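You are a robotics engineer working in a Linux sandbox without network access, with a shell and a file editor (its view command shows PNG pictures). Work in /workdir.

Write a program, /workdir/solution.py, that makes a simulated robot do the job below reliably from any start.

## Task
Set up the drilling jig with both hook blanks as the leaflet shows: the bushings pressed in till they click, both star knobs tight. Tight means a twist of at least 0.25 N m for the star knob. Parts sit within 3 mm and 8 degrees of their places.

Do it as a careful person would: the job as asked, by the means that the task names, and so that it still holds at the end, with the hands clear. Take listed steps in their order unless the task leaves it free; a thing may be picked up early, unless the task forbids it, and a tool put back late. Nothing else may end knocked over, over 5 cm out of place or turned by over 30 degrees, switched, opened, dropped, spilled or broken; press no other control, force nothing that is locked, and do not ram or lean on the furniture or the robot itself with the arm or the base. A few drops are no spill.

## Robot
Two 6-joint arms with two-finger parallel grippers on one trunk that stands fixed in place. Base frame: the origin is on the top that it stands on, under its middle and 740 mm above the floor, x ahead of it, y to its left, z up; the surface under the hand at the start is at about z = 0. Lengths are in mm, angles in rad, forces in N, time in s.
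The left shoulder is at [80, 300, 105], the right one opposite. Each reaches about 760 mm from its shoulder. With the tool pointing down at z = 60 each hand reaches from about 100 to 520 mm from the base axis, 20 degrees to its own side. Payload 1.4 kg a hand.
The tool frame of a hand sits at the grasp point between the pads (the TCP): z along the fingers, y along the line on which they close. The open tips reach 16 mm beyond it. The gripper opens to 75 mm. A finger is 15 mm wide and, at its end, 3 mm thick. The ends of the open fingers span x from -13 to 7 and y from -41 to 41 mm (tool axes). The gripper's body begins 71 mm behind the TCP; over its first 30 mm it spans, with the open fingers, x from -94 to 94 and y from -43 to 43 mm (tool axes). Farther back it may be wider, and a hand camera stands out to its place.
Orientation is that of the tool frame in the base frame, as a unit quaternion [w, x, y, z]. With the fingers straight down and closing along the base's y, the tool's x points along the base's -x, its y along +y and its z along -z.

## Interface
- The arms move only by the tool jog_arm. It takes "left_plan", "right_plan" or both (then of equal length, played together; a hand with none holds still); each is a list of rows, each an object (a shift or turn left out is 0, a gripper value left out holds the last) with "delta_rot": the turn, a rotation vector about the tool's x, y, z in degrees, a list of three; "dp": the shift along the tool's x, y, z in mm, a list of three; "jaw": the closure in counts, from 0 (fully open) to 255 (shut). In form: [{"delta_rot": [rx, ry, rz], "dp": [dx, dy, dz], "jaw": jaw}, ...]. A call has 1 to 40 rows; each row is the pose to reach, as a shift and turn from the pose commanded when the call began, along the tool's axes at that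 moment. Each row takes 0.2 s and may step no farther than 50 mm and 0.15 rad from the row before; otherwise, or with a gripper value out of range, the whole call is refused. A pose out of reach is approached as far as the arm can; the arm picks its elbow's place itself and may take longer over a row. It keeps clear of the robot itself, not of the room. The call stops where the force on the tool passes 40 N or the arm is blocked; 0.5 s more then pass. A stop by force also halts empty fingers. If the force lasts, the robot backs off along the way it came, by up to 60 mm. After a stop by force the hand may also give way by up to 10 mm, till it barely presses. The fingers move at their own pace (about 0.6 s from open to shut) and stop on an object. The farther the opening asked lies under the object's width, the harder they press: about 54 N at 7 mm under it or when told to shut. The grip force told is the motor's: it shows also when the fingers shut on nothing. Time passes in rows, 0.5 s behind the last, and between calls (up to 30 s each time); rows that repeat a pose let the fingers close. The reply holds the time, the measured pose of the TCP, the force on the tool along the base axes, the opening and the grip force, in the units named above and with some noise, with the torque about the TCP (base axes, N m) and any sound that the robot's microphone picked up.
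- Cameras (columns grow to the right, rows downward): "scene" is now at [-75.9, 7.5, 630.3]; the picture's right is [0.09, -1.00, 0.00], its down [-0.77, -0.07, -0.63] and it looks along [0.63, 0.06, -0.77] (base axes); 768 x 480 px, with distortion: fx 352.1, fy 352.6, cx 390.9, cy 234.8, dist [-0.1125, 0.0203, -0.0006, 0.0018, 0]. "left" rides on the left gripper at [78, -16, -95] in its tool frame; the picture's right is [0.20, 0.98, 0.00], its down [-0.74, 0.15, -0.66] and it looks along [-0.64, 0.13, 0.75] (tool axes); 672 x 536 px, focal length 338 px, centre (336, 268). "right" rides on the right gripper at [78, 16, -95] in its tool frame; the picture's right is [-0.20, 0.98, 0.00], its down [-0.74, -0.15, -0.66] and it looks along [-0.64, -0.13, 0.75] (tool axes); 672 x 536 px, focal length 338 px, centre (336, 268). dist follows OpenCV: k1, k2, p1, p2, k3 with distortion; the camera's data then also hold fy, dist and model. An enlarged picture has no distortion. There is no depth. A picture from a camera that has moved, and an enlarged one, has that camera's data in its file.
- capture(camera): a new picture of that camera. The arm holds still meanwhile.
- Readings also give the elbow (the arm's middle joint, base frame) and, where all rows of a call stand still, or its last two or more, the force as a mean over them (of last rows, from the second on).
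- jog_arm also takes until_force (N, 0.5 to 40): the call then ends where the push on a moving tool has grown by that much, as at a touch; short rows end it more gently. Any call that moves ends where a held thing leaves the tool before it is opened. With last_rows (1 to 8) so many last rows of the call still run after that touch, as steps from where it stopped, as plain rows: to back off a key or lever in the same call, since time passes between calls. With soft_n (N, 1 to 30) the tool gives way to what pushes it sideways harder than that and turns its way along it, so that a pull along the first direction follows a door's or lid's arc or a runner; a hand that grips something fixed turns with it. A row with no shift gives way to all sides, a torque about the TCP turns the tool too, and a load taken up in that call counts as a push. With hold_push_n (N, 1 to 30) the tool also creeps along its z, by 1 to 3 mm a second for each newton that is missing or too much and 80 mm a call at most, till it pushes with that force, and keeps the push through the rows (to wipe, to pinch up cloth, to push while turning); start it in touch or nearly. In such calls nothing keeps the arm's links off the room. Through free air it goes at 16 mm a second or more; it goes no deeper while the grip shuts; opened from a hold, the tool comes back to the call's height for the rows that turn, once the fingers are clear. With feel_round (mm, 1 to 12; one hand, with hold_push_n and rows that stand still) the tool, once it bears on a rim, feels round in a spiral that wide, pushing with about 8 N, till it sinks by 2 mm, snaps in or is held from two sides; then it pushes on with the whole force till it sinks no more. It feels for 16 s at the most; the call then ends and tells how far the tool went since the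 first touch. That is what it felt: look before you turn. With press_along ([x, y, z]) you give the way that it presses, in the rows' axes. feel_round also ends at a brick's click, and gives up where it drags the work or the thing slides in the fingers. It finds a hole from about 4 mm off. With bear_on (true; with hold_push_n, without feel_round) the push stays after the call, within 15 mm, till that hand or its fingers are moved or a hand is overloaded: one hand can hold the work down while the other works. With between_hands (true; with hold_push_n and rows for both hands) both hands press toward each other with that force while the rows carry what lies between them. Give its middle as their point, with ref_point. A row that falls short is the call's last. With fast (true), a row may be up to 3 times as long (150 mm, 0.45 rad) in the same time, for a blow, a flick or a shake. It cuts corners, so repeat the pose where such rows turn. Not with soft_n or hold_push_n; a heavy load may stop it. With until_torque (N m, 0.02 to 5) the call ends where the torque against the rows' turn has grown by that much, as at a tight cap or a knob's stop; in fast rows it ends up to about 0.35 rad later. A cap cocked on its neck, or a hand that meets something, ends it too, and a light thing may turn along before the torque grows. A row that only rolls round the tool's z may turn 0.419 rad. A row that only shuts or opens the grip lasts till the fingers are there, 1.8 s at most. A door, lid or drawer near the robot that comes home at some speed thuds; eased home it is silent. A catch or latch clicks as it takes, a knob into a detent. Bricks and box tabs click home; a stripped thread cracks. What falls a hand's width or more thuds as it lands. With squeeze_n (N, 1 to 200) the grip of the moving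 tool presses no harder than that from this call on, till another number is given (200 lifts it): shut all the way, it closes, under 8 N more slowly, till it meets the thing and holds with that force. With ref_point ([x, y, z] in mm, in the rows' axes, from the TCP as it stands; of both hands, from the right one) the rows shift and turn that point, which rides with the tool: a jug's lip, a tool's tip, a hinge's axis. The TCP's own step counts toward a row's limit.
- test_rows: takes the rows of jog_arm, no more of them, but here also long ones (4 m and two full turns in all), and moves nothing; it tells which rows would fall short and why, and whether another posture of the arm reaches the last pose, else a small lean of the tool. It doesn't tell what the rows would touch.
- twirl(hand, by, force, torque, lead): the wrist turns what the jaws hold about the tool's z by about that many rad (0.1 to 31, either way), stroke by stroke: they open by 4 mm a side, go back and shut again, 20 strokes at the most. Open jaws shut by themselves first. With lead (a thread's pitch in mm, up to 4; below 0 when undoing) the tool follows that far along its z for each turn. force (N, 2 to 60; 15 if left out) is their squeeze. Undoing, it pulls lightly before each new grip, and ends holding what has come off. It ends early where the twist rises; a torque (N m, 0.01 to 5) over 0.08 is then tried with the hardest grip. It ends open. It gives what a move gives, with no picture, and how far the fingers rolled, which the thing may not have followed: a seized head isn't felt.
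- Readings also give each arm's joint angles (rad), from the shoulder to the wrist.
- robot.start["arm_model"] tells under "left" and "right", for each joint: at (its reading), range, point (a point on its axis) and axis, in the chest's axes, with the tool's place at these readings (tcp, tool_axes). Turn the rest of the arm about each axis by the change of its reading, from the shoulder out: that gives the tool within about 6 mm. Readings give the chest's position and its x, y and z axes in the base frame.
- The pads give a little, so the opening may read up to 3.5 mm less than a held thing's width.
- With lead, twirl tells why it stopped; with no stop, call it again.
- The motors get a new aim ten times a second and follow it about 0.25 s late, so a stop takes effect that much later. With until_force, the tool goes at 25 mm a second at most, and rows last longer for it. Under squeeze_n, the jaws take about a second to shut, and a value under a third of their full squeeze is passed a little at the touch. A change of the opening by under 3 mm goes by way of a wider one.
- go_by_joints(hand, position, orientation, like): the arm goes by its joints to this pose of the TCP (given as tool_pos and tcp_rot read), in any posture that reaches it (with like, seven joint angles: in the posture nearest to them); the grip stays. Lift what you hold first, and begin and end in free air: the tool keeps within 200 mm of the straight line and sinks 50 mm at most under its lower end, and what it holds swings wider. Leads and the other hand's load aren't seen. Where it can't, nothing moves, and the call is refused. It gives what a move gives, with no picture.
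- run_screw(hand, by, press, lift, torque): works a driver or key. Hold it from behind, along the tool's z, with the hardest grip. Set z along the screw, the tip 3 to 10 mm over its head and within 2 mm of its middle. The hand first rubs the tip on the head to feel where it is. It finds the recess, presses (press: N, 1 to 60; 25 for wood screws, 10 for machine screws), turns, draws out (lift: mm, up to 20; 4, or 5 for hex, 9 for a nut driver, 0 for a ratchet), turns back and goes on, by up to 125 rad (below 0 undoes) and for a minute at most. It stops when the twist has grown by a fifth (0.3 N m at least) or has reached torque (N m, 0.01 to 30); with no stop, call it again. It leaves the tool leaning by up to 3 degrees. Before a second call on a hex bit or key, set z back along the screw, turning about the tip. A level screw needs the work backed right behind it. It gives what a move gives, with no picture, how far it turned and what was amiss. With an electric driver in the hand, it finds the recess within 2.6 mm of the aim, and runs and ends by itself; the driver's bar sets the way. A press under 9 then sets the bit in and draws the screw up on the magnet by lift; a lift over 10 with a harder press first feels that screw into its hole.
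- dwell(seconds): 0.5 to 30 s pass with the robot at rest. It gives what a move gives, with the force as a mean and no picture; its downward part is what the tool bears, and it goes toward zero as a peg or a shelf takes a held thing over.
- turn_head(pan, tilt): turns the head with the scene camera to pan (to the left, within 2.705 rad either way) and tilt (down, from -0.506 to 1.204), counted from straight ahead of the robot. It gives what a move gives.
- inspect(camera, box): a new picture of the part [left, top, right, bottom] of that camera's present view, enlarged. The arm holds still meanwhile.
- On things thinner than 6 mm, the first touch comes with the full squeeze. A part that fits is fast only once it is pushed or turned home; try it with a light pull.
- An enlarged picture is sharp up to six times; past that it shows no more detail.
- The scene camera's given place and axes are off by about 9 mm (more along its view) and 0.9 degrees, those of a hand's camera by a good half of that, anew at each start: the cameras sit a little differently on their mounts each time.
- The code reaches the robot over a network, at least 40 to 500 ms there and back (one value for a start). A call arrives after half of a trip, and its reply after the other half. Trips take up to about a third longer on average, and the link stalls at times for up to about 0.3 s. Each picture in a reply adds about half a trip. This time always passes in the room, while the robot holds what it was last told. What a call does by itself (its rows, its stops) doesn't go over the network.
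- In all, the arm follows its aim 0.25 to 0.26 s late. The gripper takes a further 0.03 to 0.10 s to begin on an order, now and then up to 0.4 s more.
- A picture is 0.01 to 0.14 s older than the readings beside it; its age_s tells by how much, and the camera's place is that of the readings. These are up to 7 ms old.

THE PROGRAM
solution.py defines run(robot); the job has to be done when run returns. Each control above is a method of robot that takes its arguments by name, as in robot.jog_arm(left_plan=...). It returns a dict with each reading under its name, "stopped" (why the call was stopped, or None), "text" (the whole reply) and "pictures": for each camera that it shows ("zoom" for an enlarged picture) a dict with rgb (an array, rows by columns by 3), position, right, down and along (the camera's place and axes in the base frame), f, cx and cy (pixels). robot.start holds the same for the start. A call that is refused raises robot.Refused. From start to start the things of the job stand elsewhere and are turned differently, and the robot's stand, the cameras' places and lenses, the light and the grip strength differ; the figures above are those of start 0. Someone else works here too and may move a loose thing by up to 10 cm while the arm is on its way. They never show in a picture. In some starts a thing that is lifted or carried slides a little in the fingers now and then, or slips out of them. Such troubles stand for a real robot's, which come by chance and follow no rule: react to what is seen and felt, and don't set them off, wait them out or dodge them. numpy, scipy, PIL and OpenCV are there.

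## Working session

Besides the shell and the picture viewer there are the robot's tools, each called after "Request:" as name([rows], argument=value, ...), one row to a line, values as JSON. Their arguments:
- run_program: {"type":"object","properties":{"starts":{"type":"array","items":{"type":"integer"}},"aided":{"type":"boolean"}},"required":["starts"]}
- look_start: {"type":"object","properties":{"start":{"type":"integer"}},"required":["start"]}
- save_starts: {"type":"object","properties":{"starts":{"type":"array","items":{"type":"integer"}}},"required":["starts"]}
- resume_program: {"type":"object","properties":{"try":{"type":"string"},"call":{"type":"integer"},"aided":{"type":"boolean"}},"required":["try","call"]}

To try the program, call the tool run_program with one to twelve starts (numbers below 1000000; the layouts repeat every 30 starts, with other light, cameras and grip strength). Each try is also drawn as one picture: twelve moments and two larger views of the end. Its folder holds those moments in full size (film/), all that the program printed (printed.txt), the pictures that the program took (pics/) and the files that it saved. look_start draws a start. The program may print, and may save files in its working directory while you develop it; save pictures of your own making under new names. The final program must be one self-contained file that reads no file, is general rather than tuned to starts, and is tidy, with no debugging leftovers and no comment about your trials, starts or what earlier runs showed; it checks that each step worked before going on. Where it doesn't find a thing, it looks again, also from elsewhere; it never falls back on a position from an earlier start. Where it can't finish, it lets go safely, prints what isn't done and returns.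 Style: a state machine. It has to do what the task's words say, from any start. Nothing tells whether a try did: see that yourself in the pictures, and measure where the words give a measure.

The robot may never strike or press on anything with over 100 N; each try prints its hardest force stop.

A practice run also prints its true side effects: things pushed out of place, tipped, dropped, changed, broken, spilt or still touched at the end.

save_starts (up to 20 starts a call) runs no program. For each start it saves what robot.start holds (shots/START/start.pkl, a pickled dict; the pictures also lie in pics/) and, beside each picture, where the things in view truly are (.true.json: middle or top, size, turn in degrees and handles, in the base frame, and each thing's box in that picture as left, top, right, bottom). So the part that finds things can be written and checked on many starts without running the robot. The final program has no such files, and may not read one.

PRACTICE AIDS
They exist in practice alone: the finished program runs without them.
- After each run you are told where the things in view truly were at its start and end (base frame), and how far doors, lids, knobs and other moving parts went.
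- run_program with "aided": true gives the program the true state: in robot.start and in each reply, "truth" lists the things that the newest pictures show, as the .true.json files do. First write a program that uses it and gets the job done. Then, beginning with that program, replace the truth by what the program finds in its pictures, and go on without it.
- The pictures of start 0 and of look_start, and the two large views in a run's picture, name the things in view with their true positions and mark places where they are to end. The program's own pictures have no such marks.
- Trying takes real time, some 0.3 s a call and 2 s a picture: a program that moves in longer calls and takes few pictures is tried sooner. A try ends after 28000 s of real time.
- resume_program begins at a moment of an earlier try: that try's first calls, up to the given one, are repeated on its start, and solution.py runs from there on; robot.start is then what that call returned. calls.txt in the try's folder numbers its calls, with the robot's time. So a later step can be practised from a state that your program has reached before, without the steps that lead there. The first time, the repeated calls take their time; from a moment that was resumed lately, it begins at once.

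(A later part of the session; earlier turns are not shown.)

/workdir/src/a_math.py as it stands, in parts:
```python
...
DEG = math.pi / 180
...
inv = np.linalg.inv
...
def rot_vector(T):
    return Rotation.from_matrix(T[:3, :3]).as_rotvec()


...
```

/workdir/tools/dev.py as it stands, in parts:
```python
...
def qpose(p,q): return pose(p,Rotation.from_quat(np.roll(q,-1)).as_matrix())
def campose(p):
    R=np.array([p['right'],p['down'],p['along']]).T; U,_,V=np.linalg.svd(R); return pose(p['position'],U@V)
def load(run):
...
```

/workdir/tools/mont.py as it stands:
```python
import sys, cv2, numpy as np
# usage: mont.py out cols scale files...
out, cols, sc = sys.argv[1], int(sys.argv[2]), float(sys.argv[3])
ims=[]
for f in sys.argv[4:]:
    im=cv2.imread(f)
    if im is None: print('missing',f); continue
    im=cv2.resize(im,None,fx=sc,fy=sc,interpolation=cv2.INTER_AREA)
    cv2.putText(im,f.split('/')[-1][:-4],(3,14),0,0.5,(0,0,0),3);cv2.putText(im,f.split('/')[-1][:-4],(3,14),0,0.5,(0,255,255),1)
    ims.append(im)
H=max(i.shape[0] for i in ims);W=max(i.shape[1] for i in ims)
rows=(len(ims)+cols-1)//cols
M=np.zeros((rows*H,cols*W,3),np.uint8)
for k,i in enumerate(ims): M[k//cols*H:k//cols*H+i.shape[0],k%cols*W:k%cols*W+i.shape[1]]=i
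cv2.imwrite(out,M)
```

View /workdir/start0/pics/000_scene.png

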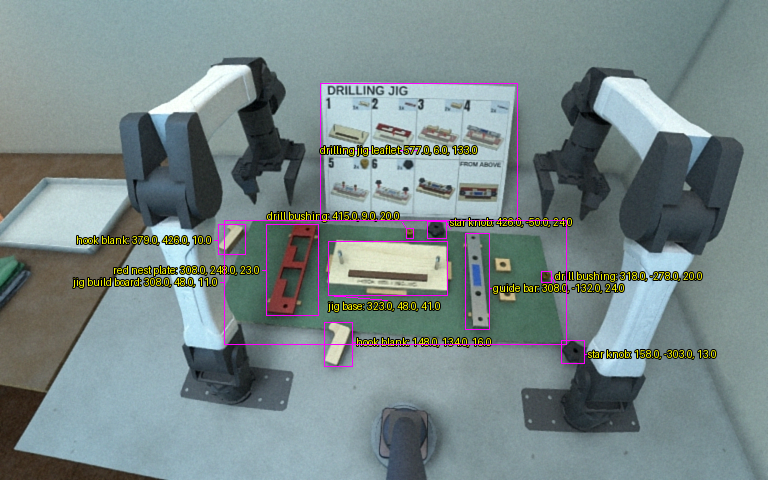

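```bash
cd /workdir && cat tools/summ.py; ls shots/0 shots/0/pics; python -c "
import json
for s in range(20):
    T=json.load(open(f'shots/{s}/pics/000_scene.true.json'))
    if s==1: print(json.dumps(T)[:1800])
    L=T if isinstance(T,list) else T['things']
    print(s,' | '.join(f\"{o['name'].split()[-1][:5]} {[round(v) for v in o.get('centre',[])]} y{o.get('yaw')}\"+(f\" t{o['tilt']}\" if o.get('tilt') else '') for o in L if o['name'] not in('jig base','red nest plate','guide bar')))
"
```

```text
import json, pickle, numpy as np, cv2
for s in range(20):
    t = json.load(open(f'shots/{s}/pics/000_scene.true.json'))
    st = pickle.load(open(f'shots/{s}/start.pkl','rb'))
    things = t if isinstance(t, list) else t.get('things', t)
    print('--', s, st['head pan, tilt'], st['pictures']['scene']['position'], st['left_tool_pos'], st['right_tool_pos'])
    for o in things:
        print('    ', o['name'], o['centre'], o['size'], o['yaw'], o.get('tilt'), o['foot_top_z'])
for k in range(5):
    ims = [cv2.imread(f'shots/{s}/pics/000_scene.png') for s in range(4*k, 4*k+4)]
    cv2.imwrite(f'view/m{k}.png', np.vstack([np.hstack(ims[:2]), np.hstack(ims[2:])]))
shots/0:
pics
start.pkl

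shots/0/pics:
000_left.json
000_left.png
000_left.true.json
000_right.json
000_right.png
000_right.true.json
000_scene.json
000_scene.png
000_scene.true.json
0 blank [148, 134, 16] y-14.0 t10 | blank [379, 426, 10] y-16.0 | bushi [318, -278, 20] y8.0 | knob [158, -303, 13] y145.0 | bushi [415, 9, 20] y-135.0 | knob [426, -50, 24] y-115.0 | board [308, 48, 11] y-90.0 | leafl [577, 6, 133] y-88.0
{"time_s": 0.0, "things": [{"name": "red nest plate", "centre": [358.0, 248.0, 23.0], "size": [224.0, 52.0, 8.0], "yaw": 0.0, "tilt": 0, "foot_top_z": [19.0, 27.0], "box": [256, 162, 310, 256]}, {"name": "guide bar", "centre": [358.0, -132.0, 24.0], "size": [224.0, 28.0, 10.0], "yaw": 0.0, "tilt": 0, "foot_top_z": [19.0, 29.0], "box": [471, 175, 491, 274]}, {"name": "hook blank", "centre": [404.0, 429.0, 10.0], "size": [70.0, 40.0, 19.0], "yaw": 66.0, "tilt": 0, "foot_top_z": [0.0, 19.0], "box": [191, 171, 228, 195]}, {"name": "hook blank", "centre": [444.0, 322.0, 21.0], "size": [70.0, 40.0, 19.0], "yaw": 16.0, "tilt": 0, "foot_top_z": [11.0, 30.0], "box": [251, 156, 272, 186]}, {"name": "drill bushing", "centre": [215.0, -322.0, 9.0], "size": [18.0, 18.0, 18.0], "yaw": -46.0, "tilt": 0, "foot_top_z": [0.0, 18.0], "box": [583, 294, 595, 305]}, {"name": "star knob", "centre": [195.0, -126.0, 13.0], "size": [39.0, 39.0, 25.0], "yaw": -27.0, "tilt": 0, "foot_top_z": [0.0, 25.0], "box": [468, 289, 493, 313]}, {"name": "drill bushing", "centre": [475.0, -324.0, 9.0], "size": [18.0, 18.0, 18.0], "yaw": 14.0, "tilt": 0, "foot_top_z": [0.0, 18.0], "box": [561, 183, 571, 193]}, {"name": "star knob", "centre": [210.0, -49.0, 16.0], "size": [39.0, 39.0, 25.0], "yaw": -69.0, "tilt": 53, "foot_top_z": [-13.0, 45.0], "box": [422, 278, 446, 301]}, {"name": "jig base", "centre": [373.0, 48.0, 41.0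], "size": [240.0, 110.0, 59.0], "yaw": -90.0, "tilt": 0, "foot_top_z": [11.0, 70.0], "box": [321, 180, 450, 239]}, {"name": "jig build board", "centre": [358.0, 48.0, 11.0], "size": [680.0, 260.0, 22.0], "yaw": -90.0, "tilt": 0, "foot_top_z": [0.0, 22.0], "box": [199, 158, 570, 294]}, {"name": "drilling jig leaflet", "centre": [623.0, 36.0, 133.0], "size": [420.0, 193.0, 265.0], "yaw": -90.0
1 blank [404, 429, 10] y66.0 | blank [444, 322, 21] y16.0 | bushi [215, -322, 9] y-46.0 | knob [195, -126, 13] y-27.0 | bushi [475, -324, 9] y14.0 | knob [210, -49, 16] y-69.0 t53 | board [358, 48, 11] y-90.0 | leafl [623, 36, 133] y-90.0
2 blank [217, 269, 10] y-8.0 | blank [380, -13, 21] y-125.0 | bushi [367, -133, 20] y62.0 | knob [215, -476, 19] y3.0 t90 | bushi [164, -232, 20] y177.0 | knob [322, -465, 13] y59.0 | leafl [528, -102, 133] y-90.0 | board [258, -102, 11] y-90.0
3 blank [156, 192, 15] y-87.0 t16 | blank [337, 305, 21] y-77.0 | bushi [143, -244, 9] y-121.0 | knob [247, -253, 24] y150.0 | bushi [424, 46, 20] y-10.0 | knob [328, -335, 24] y-132.0 | leafl [572, -119, 133] y-89.0 | board [308, -2, 11] y-90.0
4 blank [292, 412, 16] y25.0 t12 | blank [412, 364, 21] y-68.0 | bushi [287, -279, 20] y34.0 | knob [439, -188, 24] y-145.0 | bushi [303, -322, 9] y-136.0 | knob [344, -248, 24] y-8.0 | board [358, 48, 11] y-90.0 | leafl [630, -41, 133] y-91.0
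5 blank [208, 246, 17] y-155.0 t11 | blank [393, 237, 21] y-96.0 | bushi [262, -84, 20] y-53.0 | knob [253, -304, 24] y-144.0 | bushi [516, -339, 9] y-13.0 | knob [450, -293, 24] y175.0 | board [358, -52, 11] y-90.0 | leafl [612, 8, 133] y-87.0
6 blank [463, 280, 10] y-84.0 | blank [387, 298, 18] y114.0 t14 | bushi [158, -225, 9] y-7.0 | bushi [449, -187, 9] y-20.0 | knob [302, -438, 13] y-56.0 | board [308, -52, 11] y-90.0 | leafl [578, -52, 133] y-90.0
7 blank [350, 266, 10] y145.0 | blank [441, 199, 21] y-103.0 | knob [187, -189, 24] y127.0 | bushi [430, -36, 20] y-166.0 | knob [280, -378, 24] y156.0 | leafl [569, -140, 133] y-92.0 | board [308, -102, 11] y-90.0
8 blank [234, 337, 21] y-18.0 | blank [342, 359, 21] y-129.0 | bushi [259, -257, 20] y53.0 | knob [325, -287, 24] y-103.0 | bushi [200, -232, 9] y67.0 | knob [212, -45, 13] y136.0 | board [358, 48, 11] y-90.0 | leafl [624, 65, 133] y-91.0
9 blank [196, 52, 15] y16.0 t10 | blank [389, 319, 21] y-86.0 | bushi [513, 0, 12] y-141.0 t156 | knob [450, -388, 13] y-42.0 | bushi [237, -139, 20] y0.0 | knob [226, -377, 20] y178.0 t90 | board [358, -2, 11] y-90.0 | leafl [620, -9, 133] y-91.0
10 blank [249, 73, 21] y32.0 | blank [276, -11, 21] y-93.0 | bushi [211, -163, 9] y-176.0 | knob [233, -340, 24] y45.0 | bushi [269, -83, 20] y97.0 | board [358, -52, 11] y-90.0 | leafl [614, -73, 133] y-88.0
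11 blank [378, 277, 10] y-72.0 | blank [178, 1, 21] y135.0 | knob [393, -385, 24] y76.0 | bushi [429, -125, 20] y-133.0 | knob [336, -482, 13] y-88.0 | board [308, -102, 11] y-90.0 | leafl [561, -101, 133] y-92.0
12 blank [239, 260, 21] y-33.0 | blank [395, 484, 21] y-62.0 | bushi [203, -155, 9] y-171.0 | knob [260, 68, 24] y-131.0 | bushi [316, -148, 20] y-144.0 | knob [337, -246, 13] y-158.0 | board [358, 148, 11] y-90.0 | leafl [615, 162, 133] y-91.0
13 blank [154, 240, 10] y-104.0 | blank [414, 354, 16] y-34.0 t18 | bushi [469, -329, 9] y-45.0 | knob [188, -329, 24] y137.0 | bushi [429, 41, 20] y100.0 | knob [212, -48, 24] y-55.0 | leafl [568, -67, 133] y-94.0 | board [308, -2, 11] y-90.0
14 blank [134, -41, 21] y92.0 | blank [229, 231, 21] y-172.0 | bushi [279, -434, 20] y-104.0 | bushi [369, -124, 20] y80.0 | knob [248, -385, 24] y179.0 | board [258, -102, 11] y-90.0
15 blank [479, 259, 10] y-19.0 | blank [279, 280, 21] y-141.0 | bushi [435, -82, 20] y103.0 | knob [207, -46, 24] y120.0 | bushi [449, -262, 9] y117.0 | knob [177, -367, 13] y116.0 | board [308, -2, 11] y-90.0 | leafl [580, -14, 133] y-90.0
16 blank [511, 285, 20] y100.0 t90 | blank [378, 335, 10] y43.0 | bushi [290, -306, 20] y-131.0 | knob [505, -411, 13] y-166.0 | bushi [519, -102, 9] y54.0 t180 | knob [242, -176, 24] y65.0 | board [358, -52, 11] y-90.0 | leafl [625, -68, 133] y-89.0
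17 blank [473, 428, 10] y-45.0 | blank [262, 407, 16] y-169.0 t22 | bushi [209, -173, 9] y-56.0 | knob [204, -282, 13] y-81.0 | bushi [211, -116, 9] y-7.0 | knob [275, -337, 13] y-133.0 | board [358, 48, 11] y-90.0 | leafl [620, 3, 133] y-92.0
18 blank [374, 301, 18] y-101.0 t13 | blank [294, 273, 21] y-139.0 | bushi [332, -402, 10] y10.0 t26 | knob [160, -315, 24] y-130.0 | bushi [367, -424, 9] y-99.0 | knob [271, -372, 24] y-136.0 | leafl [513, 30, 133] y-89.0 | board [258, -52, 11] y-90.0
19 blank [187, 361, 10] y62.0 | blank [418, 526, 10] y32.0 | bushi [351, -224, 9] y72.0 | knob [405, -241, 13] y119.0 | bushi [256, -101, 20] y168.0 | knob [501, -116, 13] y-46.0 | board [358, 148, 11] y-90.0 | leafl [608, 150, 133] y-89.0
```

```bash
cd /workdir && ls runs/005_start8/pics | head -50; cat runs/005_start8/calls.txt | head -20; python -c "
import pickle
L=pickle.load(open('runs/005_start8/log.pkl','rb'))
print(L[0][2].keys()); print(L[3][2]['text']); print(L[3][2].keys())
for n,kw,r,c in L[:12]: print(n,{k:(v if not isinstance(v,list) else len(v)) for k,v in kw.items()}, r.get('time'), r.get('wall'))
"
```

```text
000_left.json
000_left.png
000_right.json
000_right.png
000_scene.json
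000_scene.png
006_left.json
006_left.png
007_zoom.json
007_zoom.png
012_left.json
012_left.png
013_zoom.json
013_zoom.png
018_left.json
018_left.png
019_zoom.json
019_zoom.png
023_left.json
023_left.png
024_zoom.json
024_zoom.png
029_left.json
029_left.png
030_zoom.json
030_zoom.png
035_left.json
035_left.png
036_zoom.json
036_zoom.png
040_left.json
040_left.png
041_zoom.json
041_zoom.png
048_right.json
048_right.png
049_zoom.json
049_zoom.png
053_right.json
053_right.png
054_zoom.json
054_zoom.png
060_right.json
060_right.png
061_zoom.json
061_zoom.png
066_right.json
066_right.png
067_zoom.json
067_zoom.png
1 1.1 s go_by_joints
2 2.1 s go_by_joints
3 5.2 s jog_arm
4 6.0 s jog_arm
5 6.1 s capture
6 6.3 s inspect
7 7.2 s jog_arm
8 9.4 s jog_arm
9 10.2 s jog_arm
10 10.3 s capture
11 10.5 s inspect
12 11.4 s jog_arm
13 16.1 s jog_arm
14 16.9 s jog_arm
15 17.1 s capture
16 17.2 s inspect
17 18.2 s jog_arm
18 19.6 s jog_arm
19 20.4 s jog_arm
20 20.6 s capture
dict_keys(['stopped', 'text', 'time', 'left_tool_pos', 'left_tcp_rot', 'left_wrist_force', 'left_torque', 'left_gripper_width', 'left_grasp_force', 'left_joint angles', 'left_elbow', 'right_tool_pos', 'right_tcp_rot', 'right_wrist_force', 'right_torque', 'right_gripper_width', 'right_grasp_force', 'right_joint angles', 'right_elbow', 'chest position', 'chest axes', 'head pan, tilt', 'truth', 'arm_model', 'pictures'])
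time: 5.2
left_tool_pos: [318.4, 263.8, 127.7]
left_tcp_rot: [-0.141, -0.641, 0.748, -0.099]
left_wrist_force: [2.9, 0.9, 0.6]
left_torque: [-0.02, 0.0, -0.01]
left_gripper_width: 75.0
left_grasp_force: 0.1
left_joint angles: [-0.211, 0.096, 0.0, 1.817, 1.388, 1.262, 1.182]
left_elbow: [105.1, 309.2, 367.9]
right_tool_pos: [329.6, -300.0, 129.7]
right_tcp_rot: [-0.003, 0.002, 1.0, 0.001]
right_wrist_force: [1.5, 0.6, 0.3]
right_torque: [0.02, 0.02, -0.02]
right_gripper_width: 75.0
right_grasp_force: 0.0
right_joint angles: [-0.002, 0.164, 0.0, 1.63, 1.354, 1.569, 0.002]
right_elbow: [123.0, -300.1, 365.0]
left joints allow a turn about the tool's z of: [3.491, -0.873]
chest position: [-0.1, -0.1, 105.0]
chest axes: [[1.0, 0.0, 0.0], [0.0, 1.0, 0.0], [0.0, 0.0, 1.0]]
head pan, tilt: [-0.138, 0.935]
dict_keys(['stopped', 'text', 'time', 'left_tool_pos', 'left_tcp_rot', 'left_wrist_force', 'left_torque', 'left_gripper_width', 'left_grasp_force', 'left_joint angles', 'left_elbow', 'right_tool_pos', 'right_tcp_rot', 'right_wrist_force', 'right_torque', 'right_gripper_width', 'right_grasp_force', 'right_joint angles', 'right_elbow', "left joints allow a turn about the tool's z of", 'chest position', 'chest axes', 'head pan, tilt', 'truth', 'wall', 'pictures'])
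start {} 0.0 None
go_by_joints {'hand': 'left', 'position': 3, 'orientation': 4} 1.1 1.3196079730987549
go_by_joints {'hand': 'right', 'position': 3, 'orientation': 4} 2.1 1.2518067359924316
jog_arm {'left_plan': 11} 5.2 2.9165358543395996
jog_arm {'left_plan': 1} 6.0 1.8532586097717285
capture {'camera': 'left'} None 1.4197392463684082
inspect {'camera': 'left', 'box': 4} None 1.1458349227905273
jog_arm {'left_plan': 1} 7.2 0.9400815963745117
jog_arm {'left_plan': 7} 9.4 2.431643009185791
jog_arm {'left_plan': 1} 10.2 0.9406599998474121
capture {'camera': 'left'} None 1.9474120140075684
inspect {'camera': 'left', 'box': 4} None 1.2760875225067139
```

```bash
cd /workdir && mkdir -p view && python tools/mont.py view/a.png 3 0.75 runs/005_start8/pics/006_left.png runs/005_start8/pics/012_left.png runs/005_start8/pics/018_left.png runs/005_start8/pics/048_right.png runs/005_start8/pics/060_right.png runs/005_start8/pics/066_right.png; ls runs/004_start0/pics | head -80 | tr '\n' ' '; ls runs/001_start0/pics | tr '\n' ' '
```

```text
000_left.json 000_left.png 000_right.json 000_right.png 000_scene.json 000_scene.png 003_zoom.json 003_zoom.png 005_left.json 005_left.png 008_left.json 008_left.png 010_left.json 010_left.png 012_left.json 012_left.png 015_left.json 015_left.png 017_left.json 017_left.png 019_left.json 019_left.png 022_left.json 022_left.png 024_left.json 024_left.png 027_left.json 027_left.png 029_left.json 029_left.png 031_left.json 031_left.png 034_left.json 034_left.png 036_left.json 036_left.png 038_left.json 038_left.png 041_left.json 041_left.png 043_left.json 043_left.png 046_left.json 046_left.png 048_left.json 048_left.png 050_left.json 050_left.png 053_left.json 053_left.png 055_left.json 055_left.png 059_left.json 059_left.png 061_left.json 061_left.png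 063_left.json 063_left.png 066_left.json 066_left.png 068_left.json 068_left.png 072_right.json 072_right.png 074_right.json 074_right.png 077_right.json 077_right.png 079_right.json 079_right.png 082_right.json 082_right.png 084_right.json 084_right.png 087_right.json 087_right.png 089_right.json 089_right.png 091_right.json 091_right.png 000_left.json 000_left.png 000_right.json 000_right.png 000_scene.json 000_scene.png 001_zoom.json 001_zoom.png 002_zoom.json 002_zoom.png 003_zoom.json 003_zoom.png 004_zoom.json 004_zoom.png 005_zoom.json 005_zoom.png 006_zoom.json 006_zoom.png 007_zoom.json 007_zoom.png 008_zoom.json 008_zoom.png 009_zoom.json 009_zoom.png 010_zoom.json 010_zoom.png 
```

View /workdir/view/a.png

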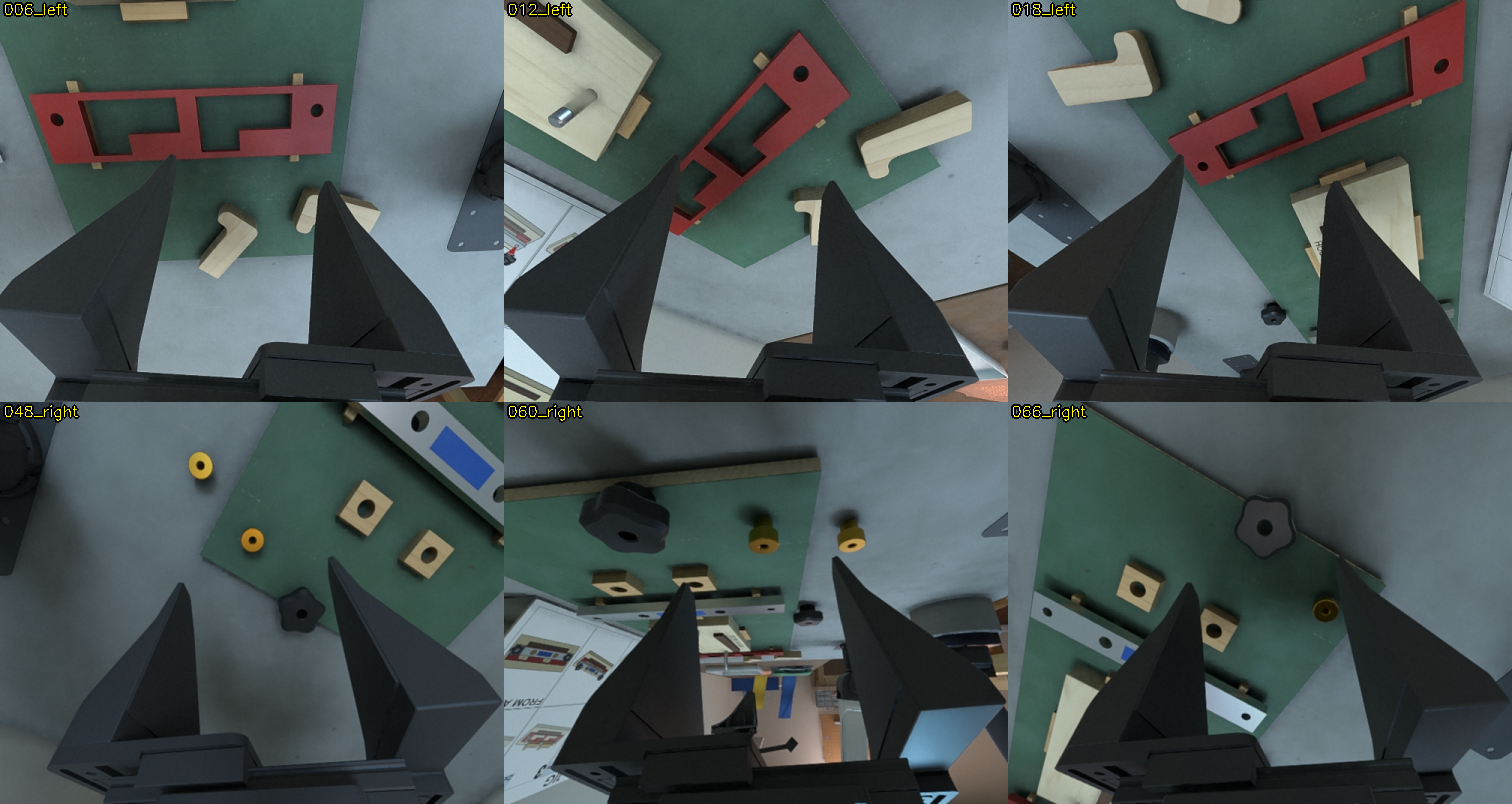

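```bash
cd /workdir && cat > /tmp/t.py <<'E'
exec(open('tools/dev.py').read())
for run in ('runs/005_start8','runs/004_start0'):
  L=pickle.load(open(run+'/log.pkl','rb'))
  st=L[0][2]
  M={h:inv(qpose(st[h+'_tool_pos'],st[h+'_tcp_rot']))@campose(st['pictures'][h]) for h in ('left','right')}
  last=dict(st)
  for n,kw,r,c in L[1:40]:
    if n=='jog_arm':
        h='left' if 'left_plan' in kw else 'right'
        a=qpose(last[h+'_tool_pos'],last[h+'_tcp_rot']); b=qpose(r[h+'_tool_pos'],r[h+'_tcp_rot'])
        print('jog',len(kw[h+'_plan']),b[:3,3]-a[:3,3] if len(kw[h+'_plan'])==1 else '', 'err',b[:3,3]-c[h][0],r[h+'_wrist_force'])
    elif n=='capture' and kw['camera']!='scene':
        h=kw['camera']; a=qpose(last[h+'_tool_pos'],last[h+'_tcp_rot']); b=campose(r['pictures'][h])@inv(M[h])
        print('   cap',b[:3,3]-a[:3,3],rot_vector(b@inv(a))/DEG, r['pictures'][h]['right'] if len(L)<0 else '')
    last.update(r)
print(r.keys(), st['pictures']['left'], st['pictures']['scene'])
E
python /tmp/t.py
```

```text
jog 11  err [-0.22  1.84 -1.16] [2.9, 0.9, 0.6]
jog 1 [-0.1 -0.3  0. ] err [-0.32  1.54 -1.16] [0.5, 0.8, 0.2]
   cap [ 0.36 -1.27 -0.01] [-0.1  -0.02  0.1 ] 
jog 1 [0. 0. 0.] err [-0.32  1.54 -1.16] [0.8, 0.2, -0.2]
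jog 7  err [-0.28 -1.96  0.1 ] [-0.2, 0.7, 0.0]
jog 1 [-0.5  0.9 -6.6] err [-0.78 -1.06  0.48] [0.8, 0.3, 2.1]
   cap [ 0.05 -0.84 -0.29] [-0.09  0.13 -0.05] 
jog 1 [ 1.7 -0.6  6.7] err [ 0.92 -1.66  0.2 ] [-1.9, 0.2, -1.5]
jog 20  err [ 0.19  0.08 -1.54] [0.3, -0.3, -1.4]
jog 1 [ 0.1 -0.5  0. ] err [ 0.29 -0.42 -1.54] [-1.6, 0.5, -1.4]
   cap [ 1.84  0.56 -0.27] [ 0.11 -0.12  0.05] 
jog 1 [0.  0.  0.1] err [ 0.29 -0.42 -1.44] [0.0, 0.5, -0.7]
jog 4  err [-2.08 -0.46  1.14] [-0.6, 0.1, -0.4]
jog 1 [ 0.  -0.1 -0.1] err [-2.08 -0.56  1.04] [-1.4, 1.0, 0.3]
   cap [ 2.13  0.46 -0.12] [ 0.07 -0.22  0.04] 
jog 1 [0. 0. 0.] err [-2.08 -0.56  1.04] [-1.6, 0.5, 0.2]
jog 10  err [0.78 1.28 0.6 ] [-4.7, 0.1, -1.9]
jog 1 [ -0.8   0.3 -12.9] err [-0.02  1.58  0.43] [2.0, -0.6, 2.2]
   cap [ 0.89  0.86 -0.19] [ 0.04 -0.01 -0.01] 
jog 1 [ 1.   0.1 11.9] err [ 0.98  1.68 -0.4 ] [-2.1, 0.4, -1.0]
jog 4  err [ 0.03  1.93 -0.67] [0.8, -0.9, 0.2]
jog 1 [ 0.2 -0.2 -0.5] err [ 0.23  1.73 -1.17] [3.0, -2.5, 1.2]
   cap [ 0.41  0.91 -0.12] [ 0.03  0.07 -0.03] 
jog 1 [0. 0. 0.] err [ 0.23  1.73 -1.17] [2.8, -1.7, 0.6]
jog 6  err [-0.53 -0.63 -0.74] [1.5, -0.5, 1.7]
jog 1 [-0.2  0.6 -0.3] err [-0.73 -0.03 -1.04] [1.3, -1.6, 1.1]
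   cap [ 0.36  0.12 -0.58] [0.05 0.02 0.01] 
jog 1 [-0.1  0.  -0.1] err [-0.83 -0.03 -1.14] [1.1, -0.7, 1.2]
jog 4  err [ 1.6 -1.9 -1. ] [-1.6, 0.1, -1.4]
jog 7  err [-0.38 -1.   -1.1 ] [0.0, 0.9, -0.4]
jog 4  err [-0.19 -0.45  1.64] [1.8, -0.5, 1.5]
   cap [-0.29  0.46 -0.01] [-0.03  0.    0.14] 
jog 5  err [ 1.34 -0.09  0.26] [0.5, -0.1, 0.8]
   cap [-0.17 -0.57  0.6 ] [-0.29  0.21  0.12] 
jog 3  err [-0.57 -0.98  0.78] [-0.5, 0.0, -1.3]
   cap [ 0.3   0.12 -0.08] [0.04 0.04 0.02] 
jog 6  err [ 1.9   0.68 -0.92] [1.4, -0.4, 1.4]
   cap [ 0.11 -1.21  0.27] [-0.29  0.23 -0.01] 
jog 2  err [ 0.76 -0.17  0.63] [-2.8, 0.5, -1.3]
   cap [ 0.92 -0.9   0.24] [-0.18  0.    0.05] 
jog 3  err [-1.26  1.18 -1.02] [-2.0, 2.1, -1.7]
   cap [ 0.37 -0.7  -0.08] [-0.22  0.13  0.11] 
jog 6  err [ 1.67  0.74 -0.76] [3.3, -1.2, 0.1]
   cap [ 0.06 -0.21 -0.04] [0.05 0.1  0.01] 
jog 11  err [-1.43 -3.36  0.46] [1.5, -1.5, 0.6]
   cap [ 0.24  2.52 -0.23] [ 0.06 -0.11  0.07] 
jog 12  err [-0.44  0.47  0.68] [-0.9, -0.5, -1.1]
   cap [-0.23 -0.21 -0.04] [-0.06  0.11  0.01] 
jog 7  err [0.03 1.21 0.56] [-1.2, 1.3, -0.7]
   cap [-0.33  0.75  0.08] [-0.04 -0.13  0.15] 
jog 2  err [-0.84  0.81 -0.71] [-3.3, 1.8, -1.1]
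   cap [-0.13  0.52  0.21] [-0.01 -0.12 -0.03] 
jog 10  err [-0.48 -0.83 -1.42] [2.4, -1.0, 1.3]
   cap [0.81 1.83 0.07] [-0.1  -0.2   0.08] 
jog 4  err [0.53 0.19 0.72] [1.2, -2.2, 1.6]
   cap [ 0.88  1.3  -0.12] [-0.08 -0.24  0.17] 
jog 1 [ -6.5 -23.8  -7.7] err [ 1.38 -1.38 -1.1 ] [-1.0, 2.1, -2.1]
   cap [ 0.4   1.3  -0.26] [-0.05  0.05  0.09] 
jog 4  err [ 0.76  0.28 -2.27] [2.6, -0.2, 2.1]
   cap [ 0.4   1.44 -0.3 ] [-0.08 -0.14  0.17] 
jog 7  err [ 0.16 -0.61 -1.66] [-2.8, 1.0, -1.2]
   cap [-0.48  0.05  0.48] [-0.06 -0.04  0.05] 
jog 6  err [ 0.04  0.64 -0.76] [0.8, -0.8, 1.4]
   cap [-0.09 -0.31  0.3 ] [-0.2  -0.04  0.14] 
jog 16  err [-1.61 -1.06 -0.59] [1.5, -1.2, 1.3]
   cap [0.64 1.59 0.21] [-0.07 -0.2   0.04] 
dict_keys(['stopped', 'text', 'taken', 'truth', 'wall', 'pictures']) {'position': array([320.7, 281.6, 224.5]), 'right': array([-0.21,  0.98, -0.01]), 'down': array([0.73, 0.16, 0.66]), 'along': array([ 0.65,  0.13, -0.75]), 'f': 337.6, 'cx': 336.0, 'cy': 268.0, 'age_s': 0.026} {'position': array([-75.9,   7.5, 630.3]), 'right': array([ 0.09, -1.  ,  0.  ]), 'down': array([-0.77, -0.07, -0.63]), 'along': array([ 0.63,  0.06, -0.77]), 'f': 352.1, 'cx': 390.9, 'cy': 234.8, 'fy': 352.6, 'dist': array([-0.11,  0.02, -0.  ,  0.  ,  0.  ]), 'model': 'radial', 'age_s': 0.049}
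```

```bash
cd /workdir && python tools/mont.py view/a.png 2 1 runs/001_start0/pics/001_zoom.png runs/001_start0/pics/002_zoom.png shots/9/pics/000_scene.png shots/16/pics/000_scene.png
```

```text
(no output)
```

View /workdir/view/a.png

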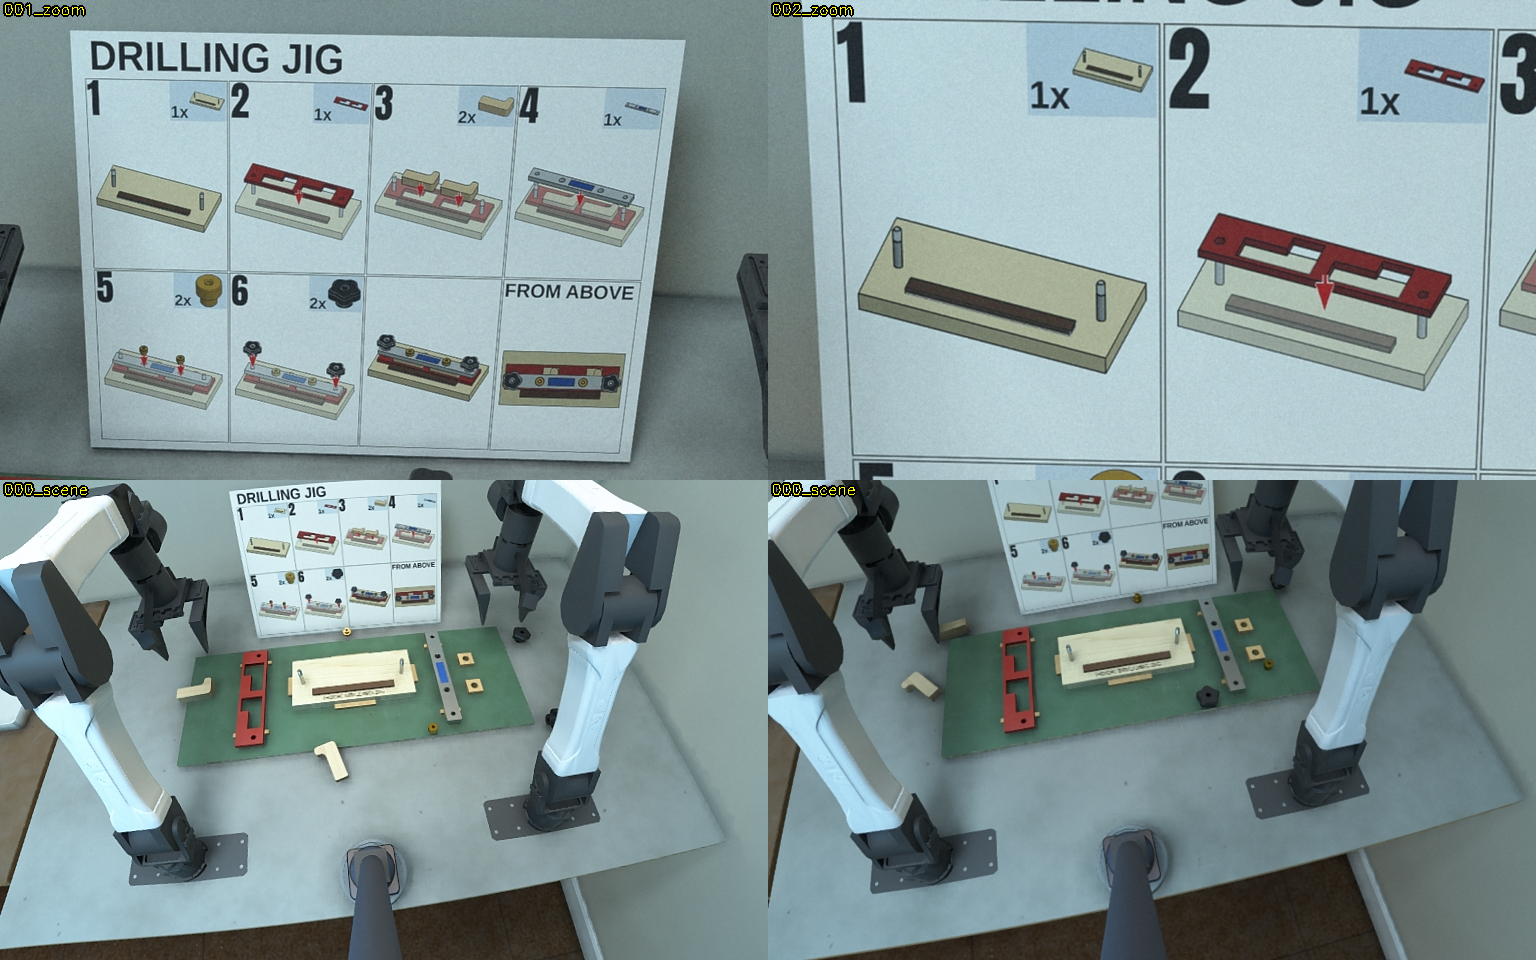

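```bash
cd /workdir && python - <<'E'
exec(open('tools/dev.py').read())
L=pickle.load(open('runs/005_start8/log.pkl','rb'))
for n,kw,r,c in L[5:12]:
    if n in('capture','inspect'): print(n,kw,list(r['pictures'].values())[0], r['text'][:300])
for f in sorted(glob.glob('runs/001_start0/pics/00[1-3]*.json')): print(open(f).read()[:500])
import glob
for run in glob.glob('runs/*'):
    if os.path.exists(run+'/log.pkl'):
        for n,kw,r,c in pickle.load(open(run+'/log.pkl','rb')):
            if 'reach' in r['text'] or r['stopped']: print(run,n,r['stopped'],[l for l in r['text'].split('\n') if 'reach' in l]); break
E
```

```text
capture {'camera': 'left'} {'position': array([332.3, 219.7, 243. ]), 'right': array([-0.99, -0.04,  0.1 ]), 'down': array([0.01, 0.93, 0.37]), 'along': array([-0.11,  0.37, -0.92]), 'f': 337.6, 'cx': 336.0, 'cy': 268.0, 'age_s': 0.015} taken
inspect {'camera': 'left', 'box': [226, 92, 448, 269]} {'position': array([332.3, 219.7, 243. ]), 'right': array([-0.99, -0.04,  0.1 ]), 'down': array([0.  , 0.93, 0.37]), 'along': array([-0.11,  0.37, -0.92]), 'f': 1022.0, 'cx': 333.0, 'cy': 532.9, 'age_s': 0.015} 3.03 times; it has an f, cx and cy of its own
capture {'camera': 'left'} {'position': array([238.3, 186.2, 209.7]), 'right': array([-0.72,  0.69, -0.05]), 'down': array([0.51, 0.57, 0.65]), 'along': array([ 0.47,  0.44, -0.76]), 'f': 337.6, 'cx': 336.0, 'cy': 268.0, 'age_s': 0.033} taken
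inspect {'camera': 'left', 'box': [221, 91, 454, 278]} {'position': array([238.3, 186.2, 209.7]), 'right': array([-0.72,  0.69, -0.05]), 'down': array([0.51, 0.57, 0.65]), 'along': array([ 0.47,  0.44, -0.76]), 'f': 967.7, 'cx': 331.7, 'cy': 507.3, 'age_s': 0.024} 2.87 times; it has an f, cx and cy of its own
{"position": [-75.9, 7.5, 630.3], "right": [0.0895, -0.996, 0.0], "down": [-0.771, -0.0692, -0.633], "along": [0.6305, 0.0566, -0.7741], "f": 1083.8, "cx": 290.3, "cy": 510.0, "age_s": 0.033}
{"position": [-75.9, 7.5, 630.3], "right": [0.0895, -0.996, 0.0], "down": [-0.771, -0.0692, -0.633], "along": [0.6305, 0.0566, -0.7741], "f": 2498.0, "cx": 536.9, "cy": 1012.6, "age_s": 0.035}
{"position": [-75.9, 7.5, 630.3], "right": [0.0895, -0.996, 0.0], "down": [-0.771, -0.0692, -0.633], "along": [0.6305, 0.0566, -0.7741], "f": 2459.0, "cx": -146.3, "cy": 1004.3, "age_s": 0.023}
runs/003_start0 jog_arm None ['right hand out of reach, approached as far as the arm can: row 8 (row 8: joint 4 at its end (1 is at the shoulder); short by 16.0 mm and 0.017 rad)']
```

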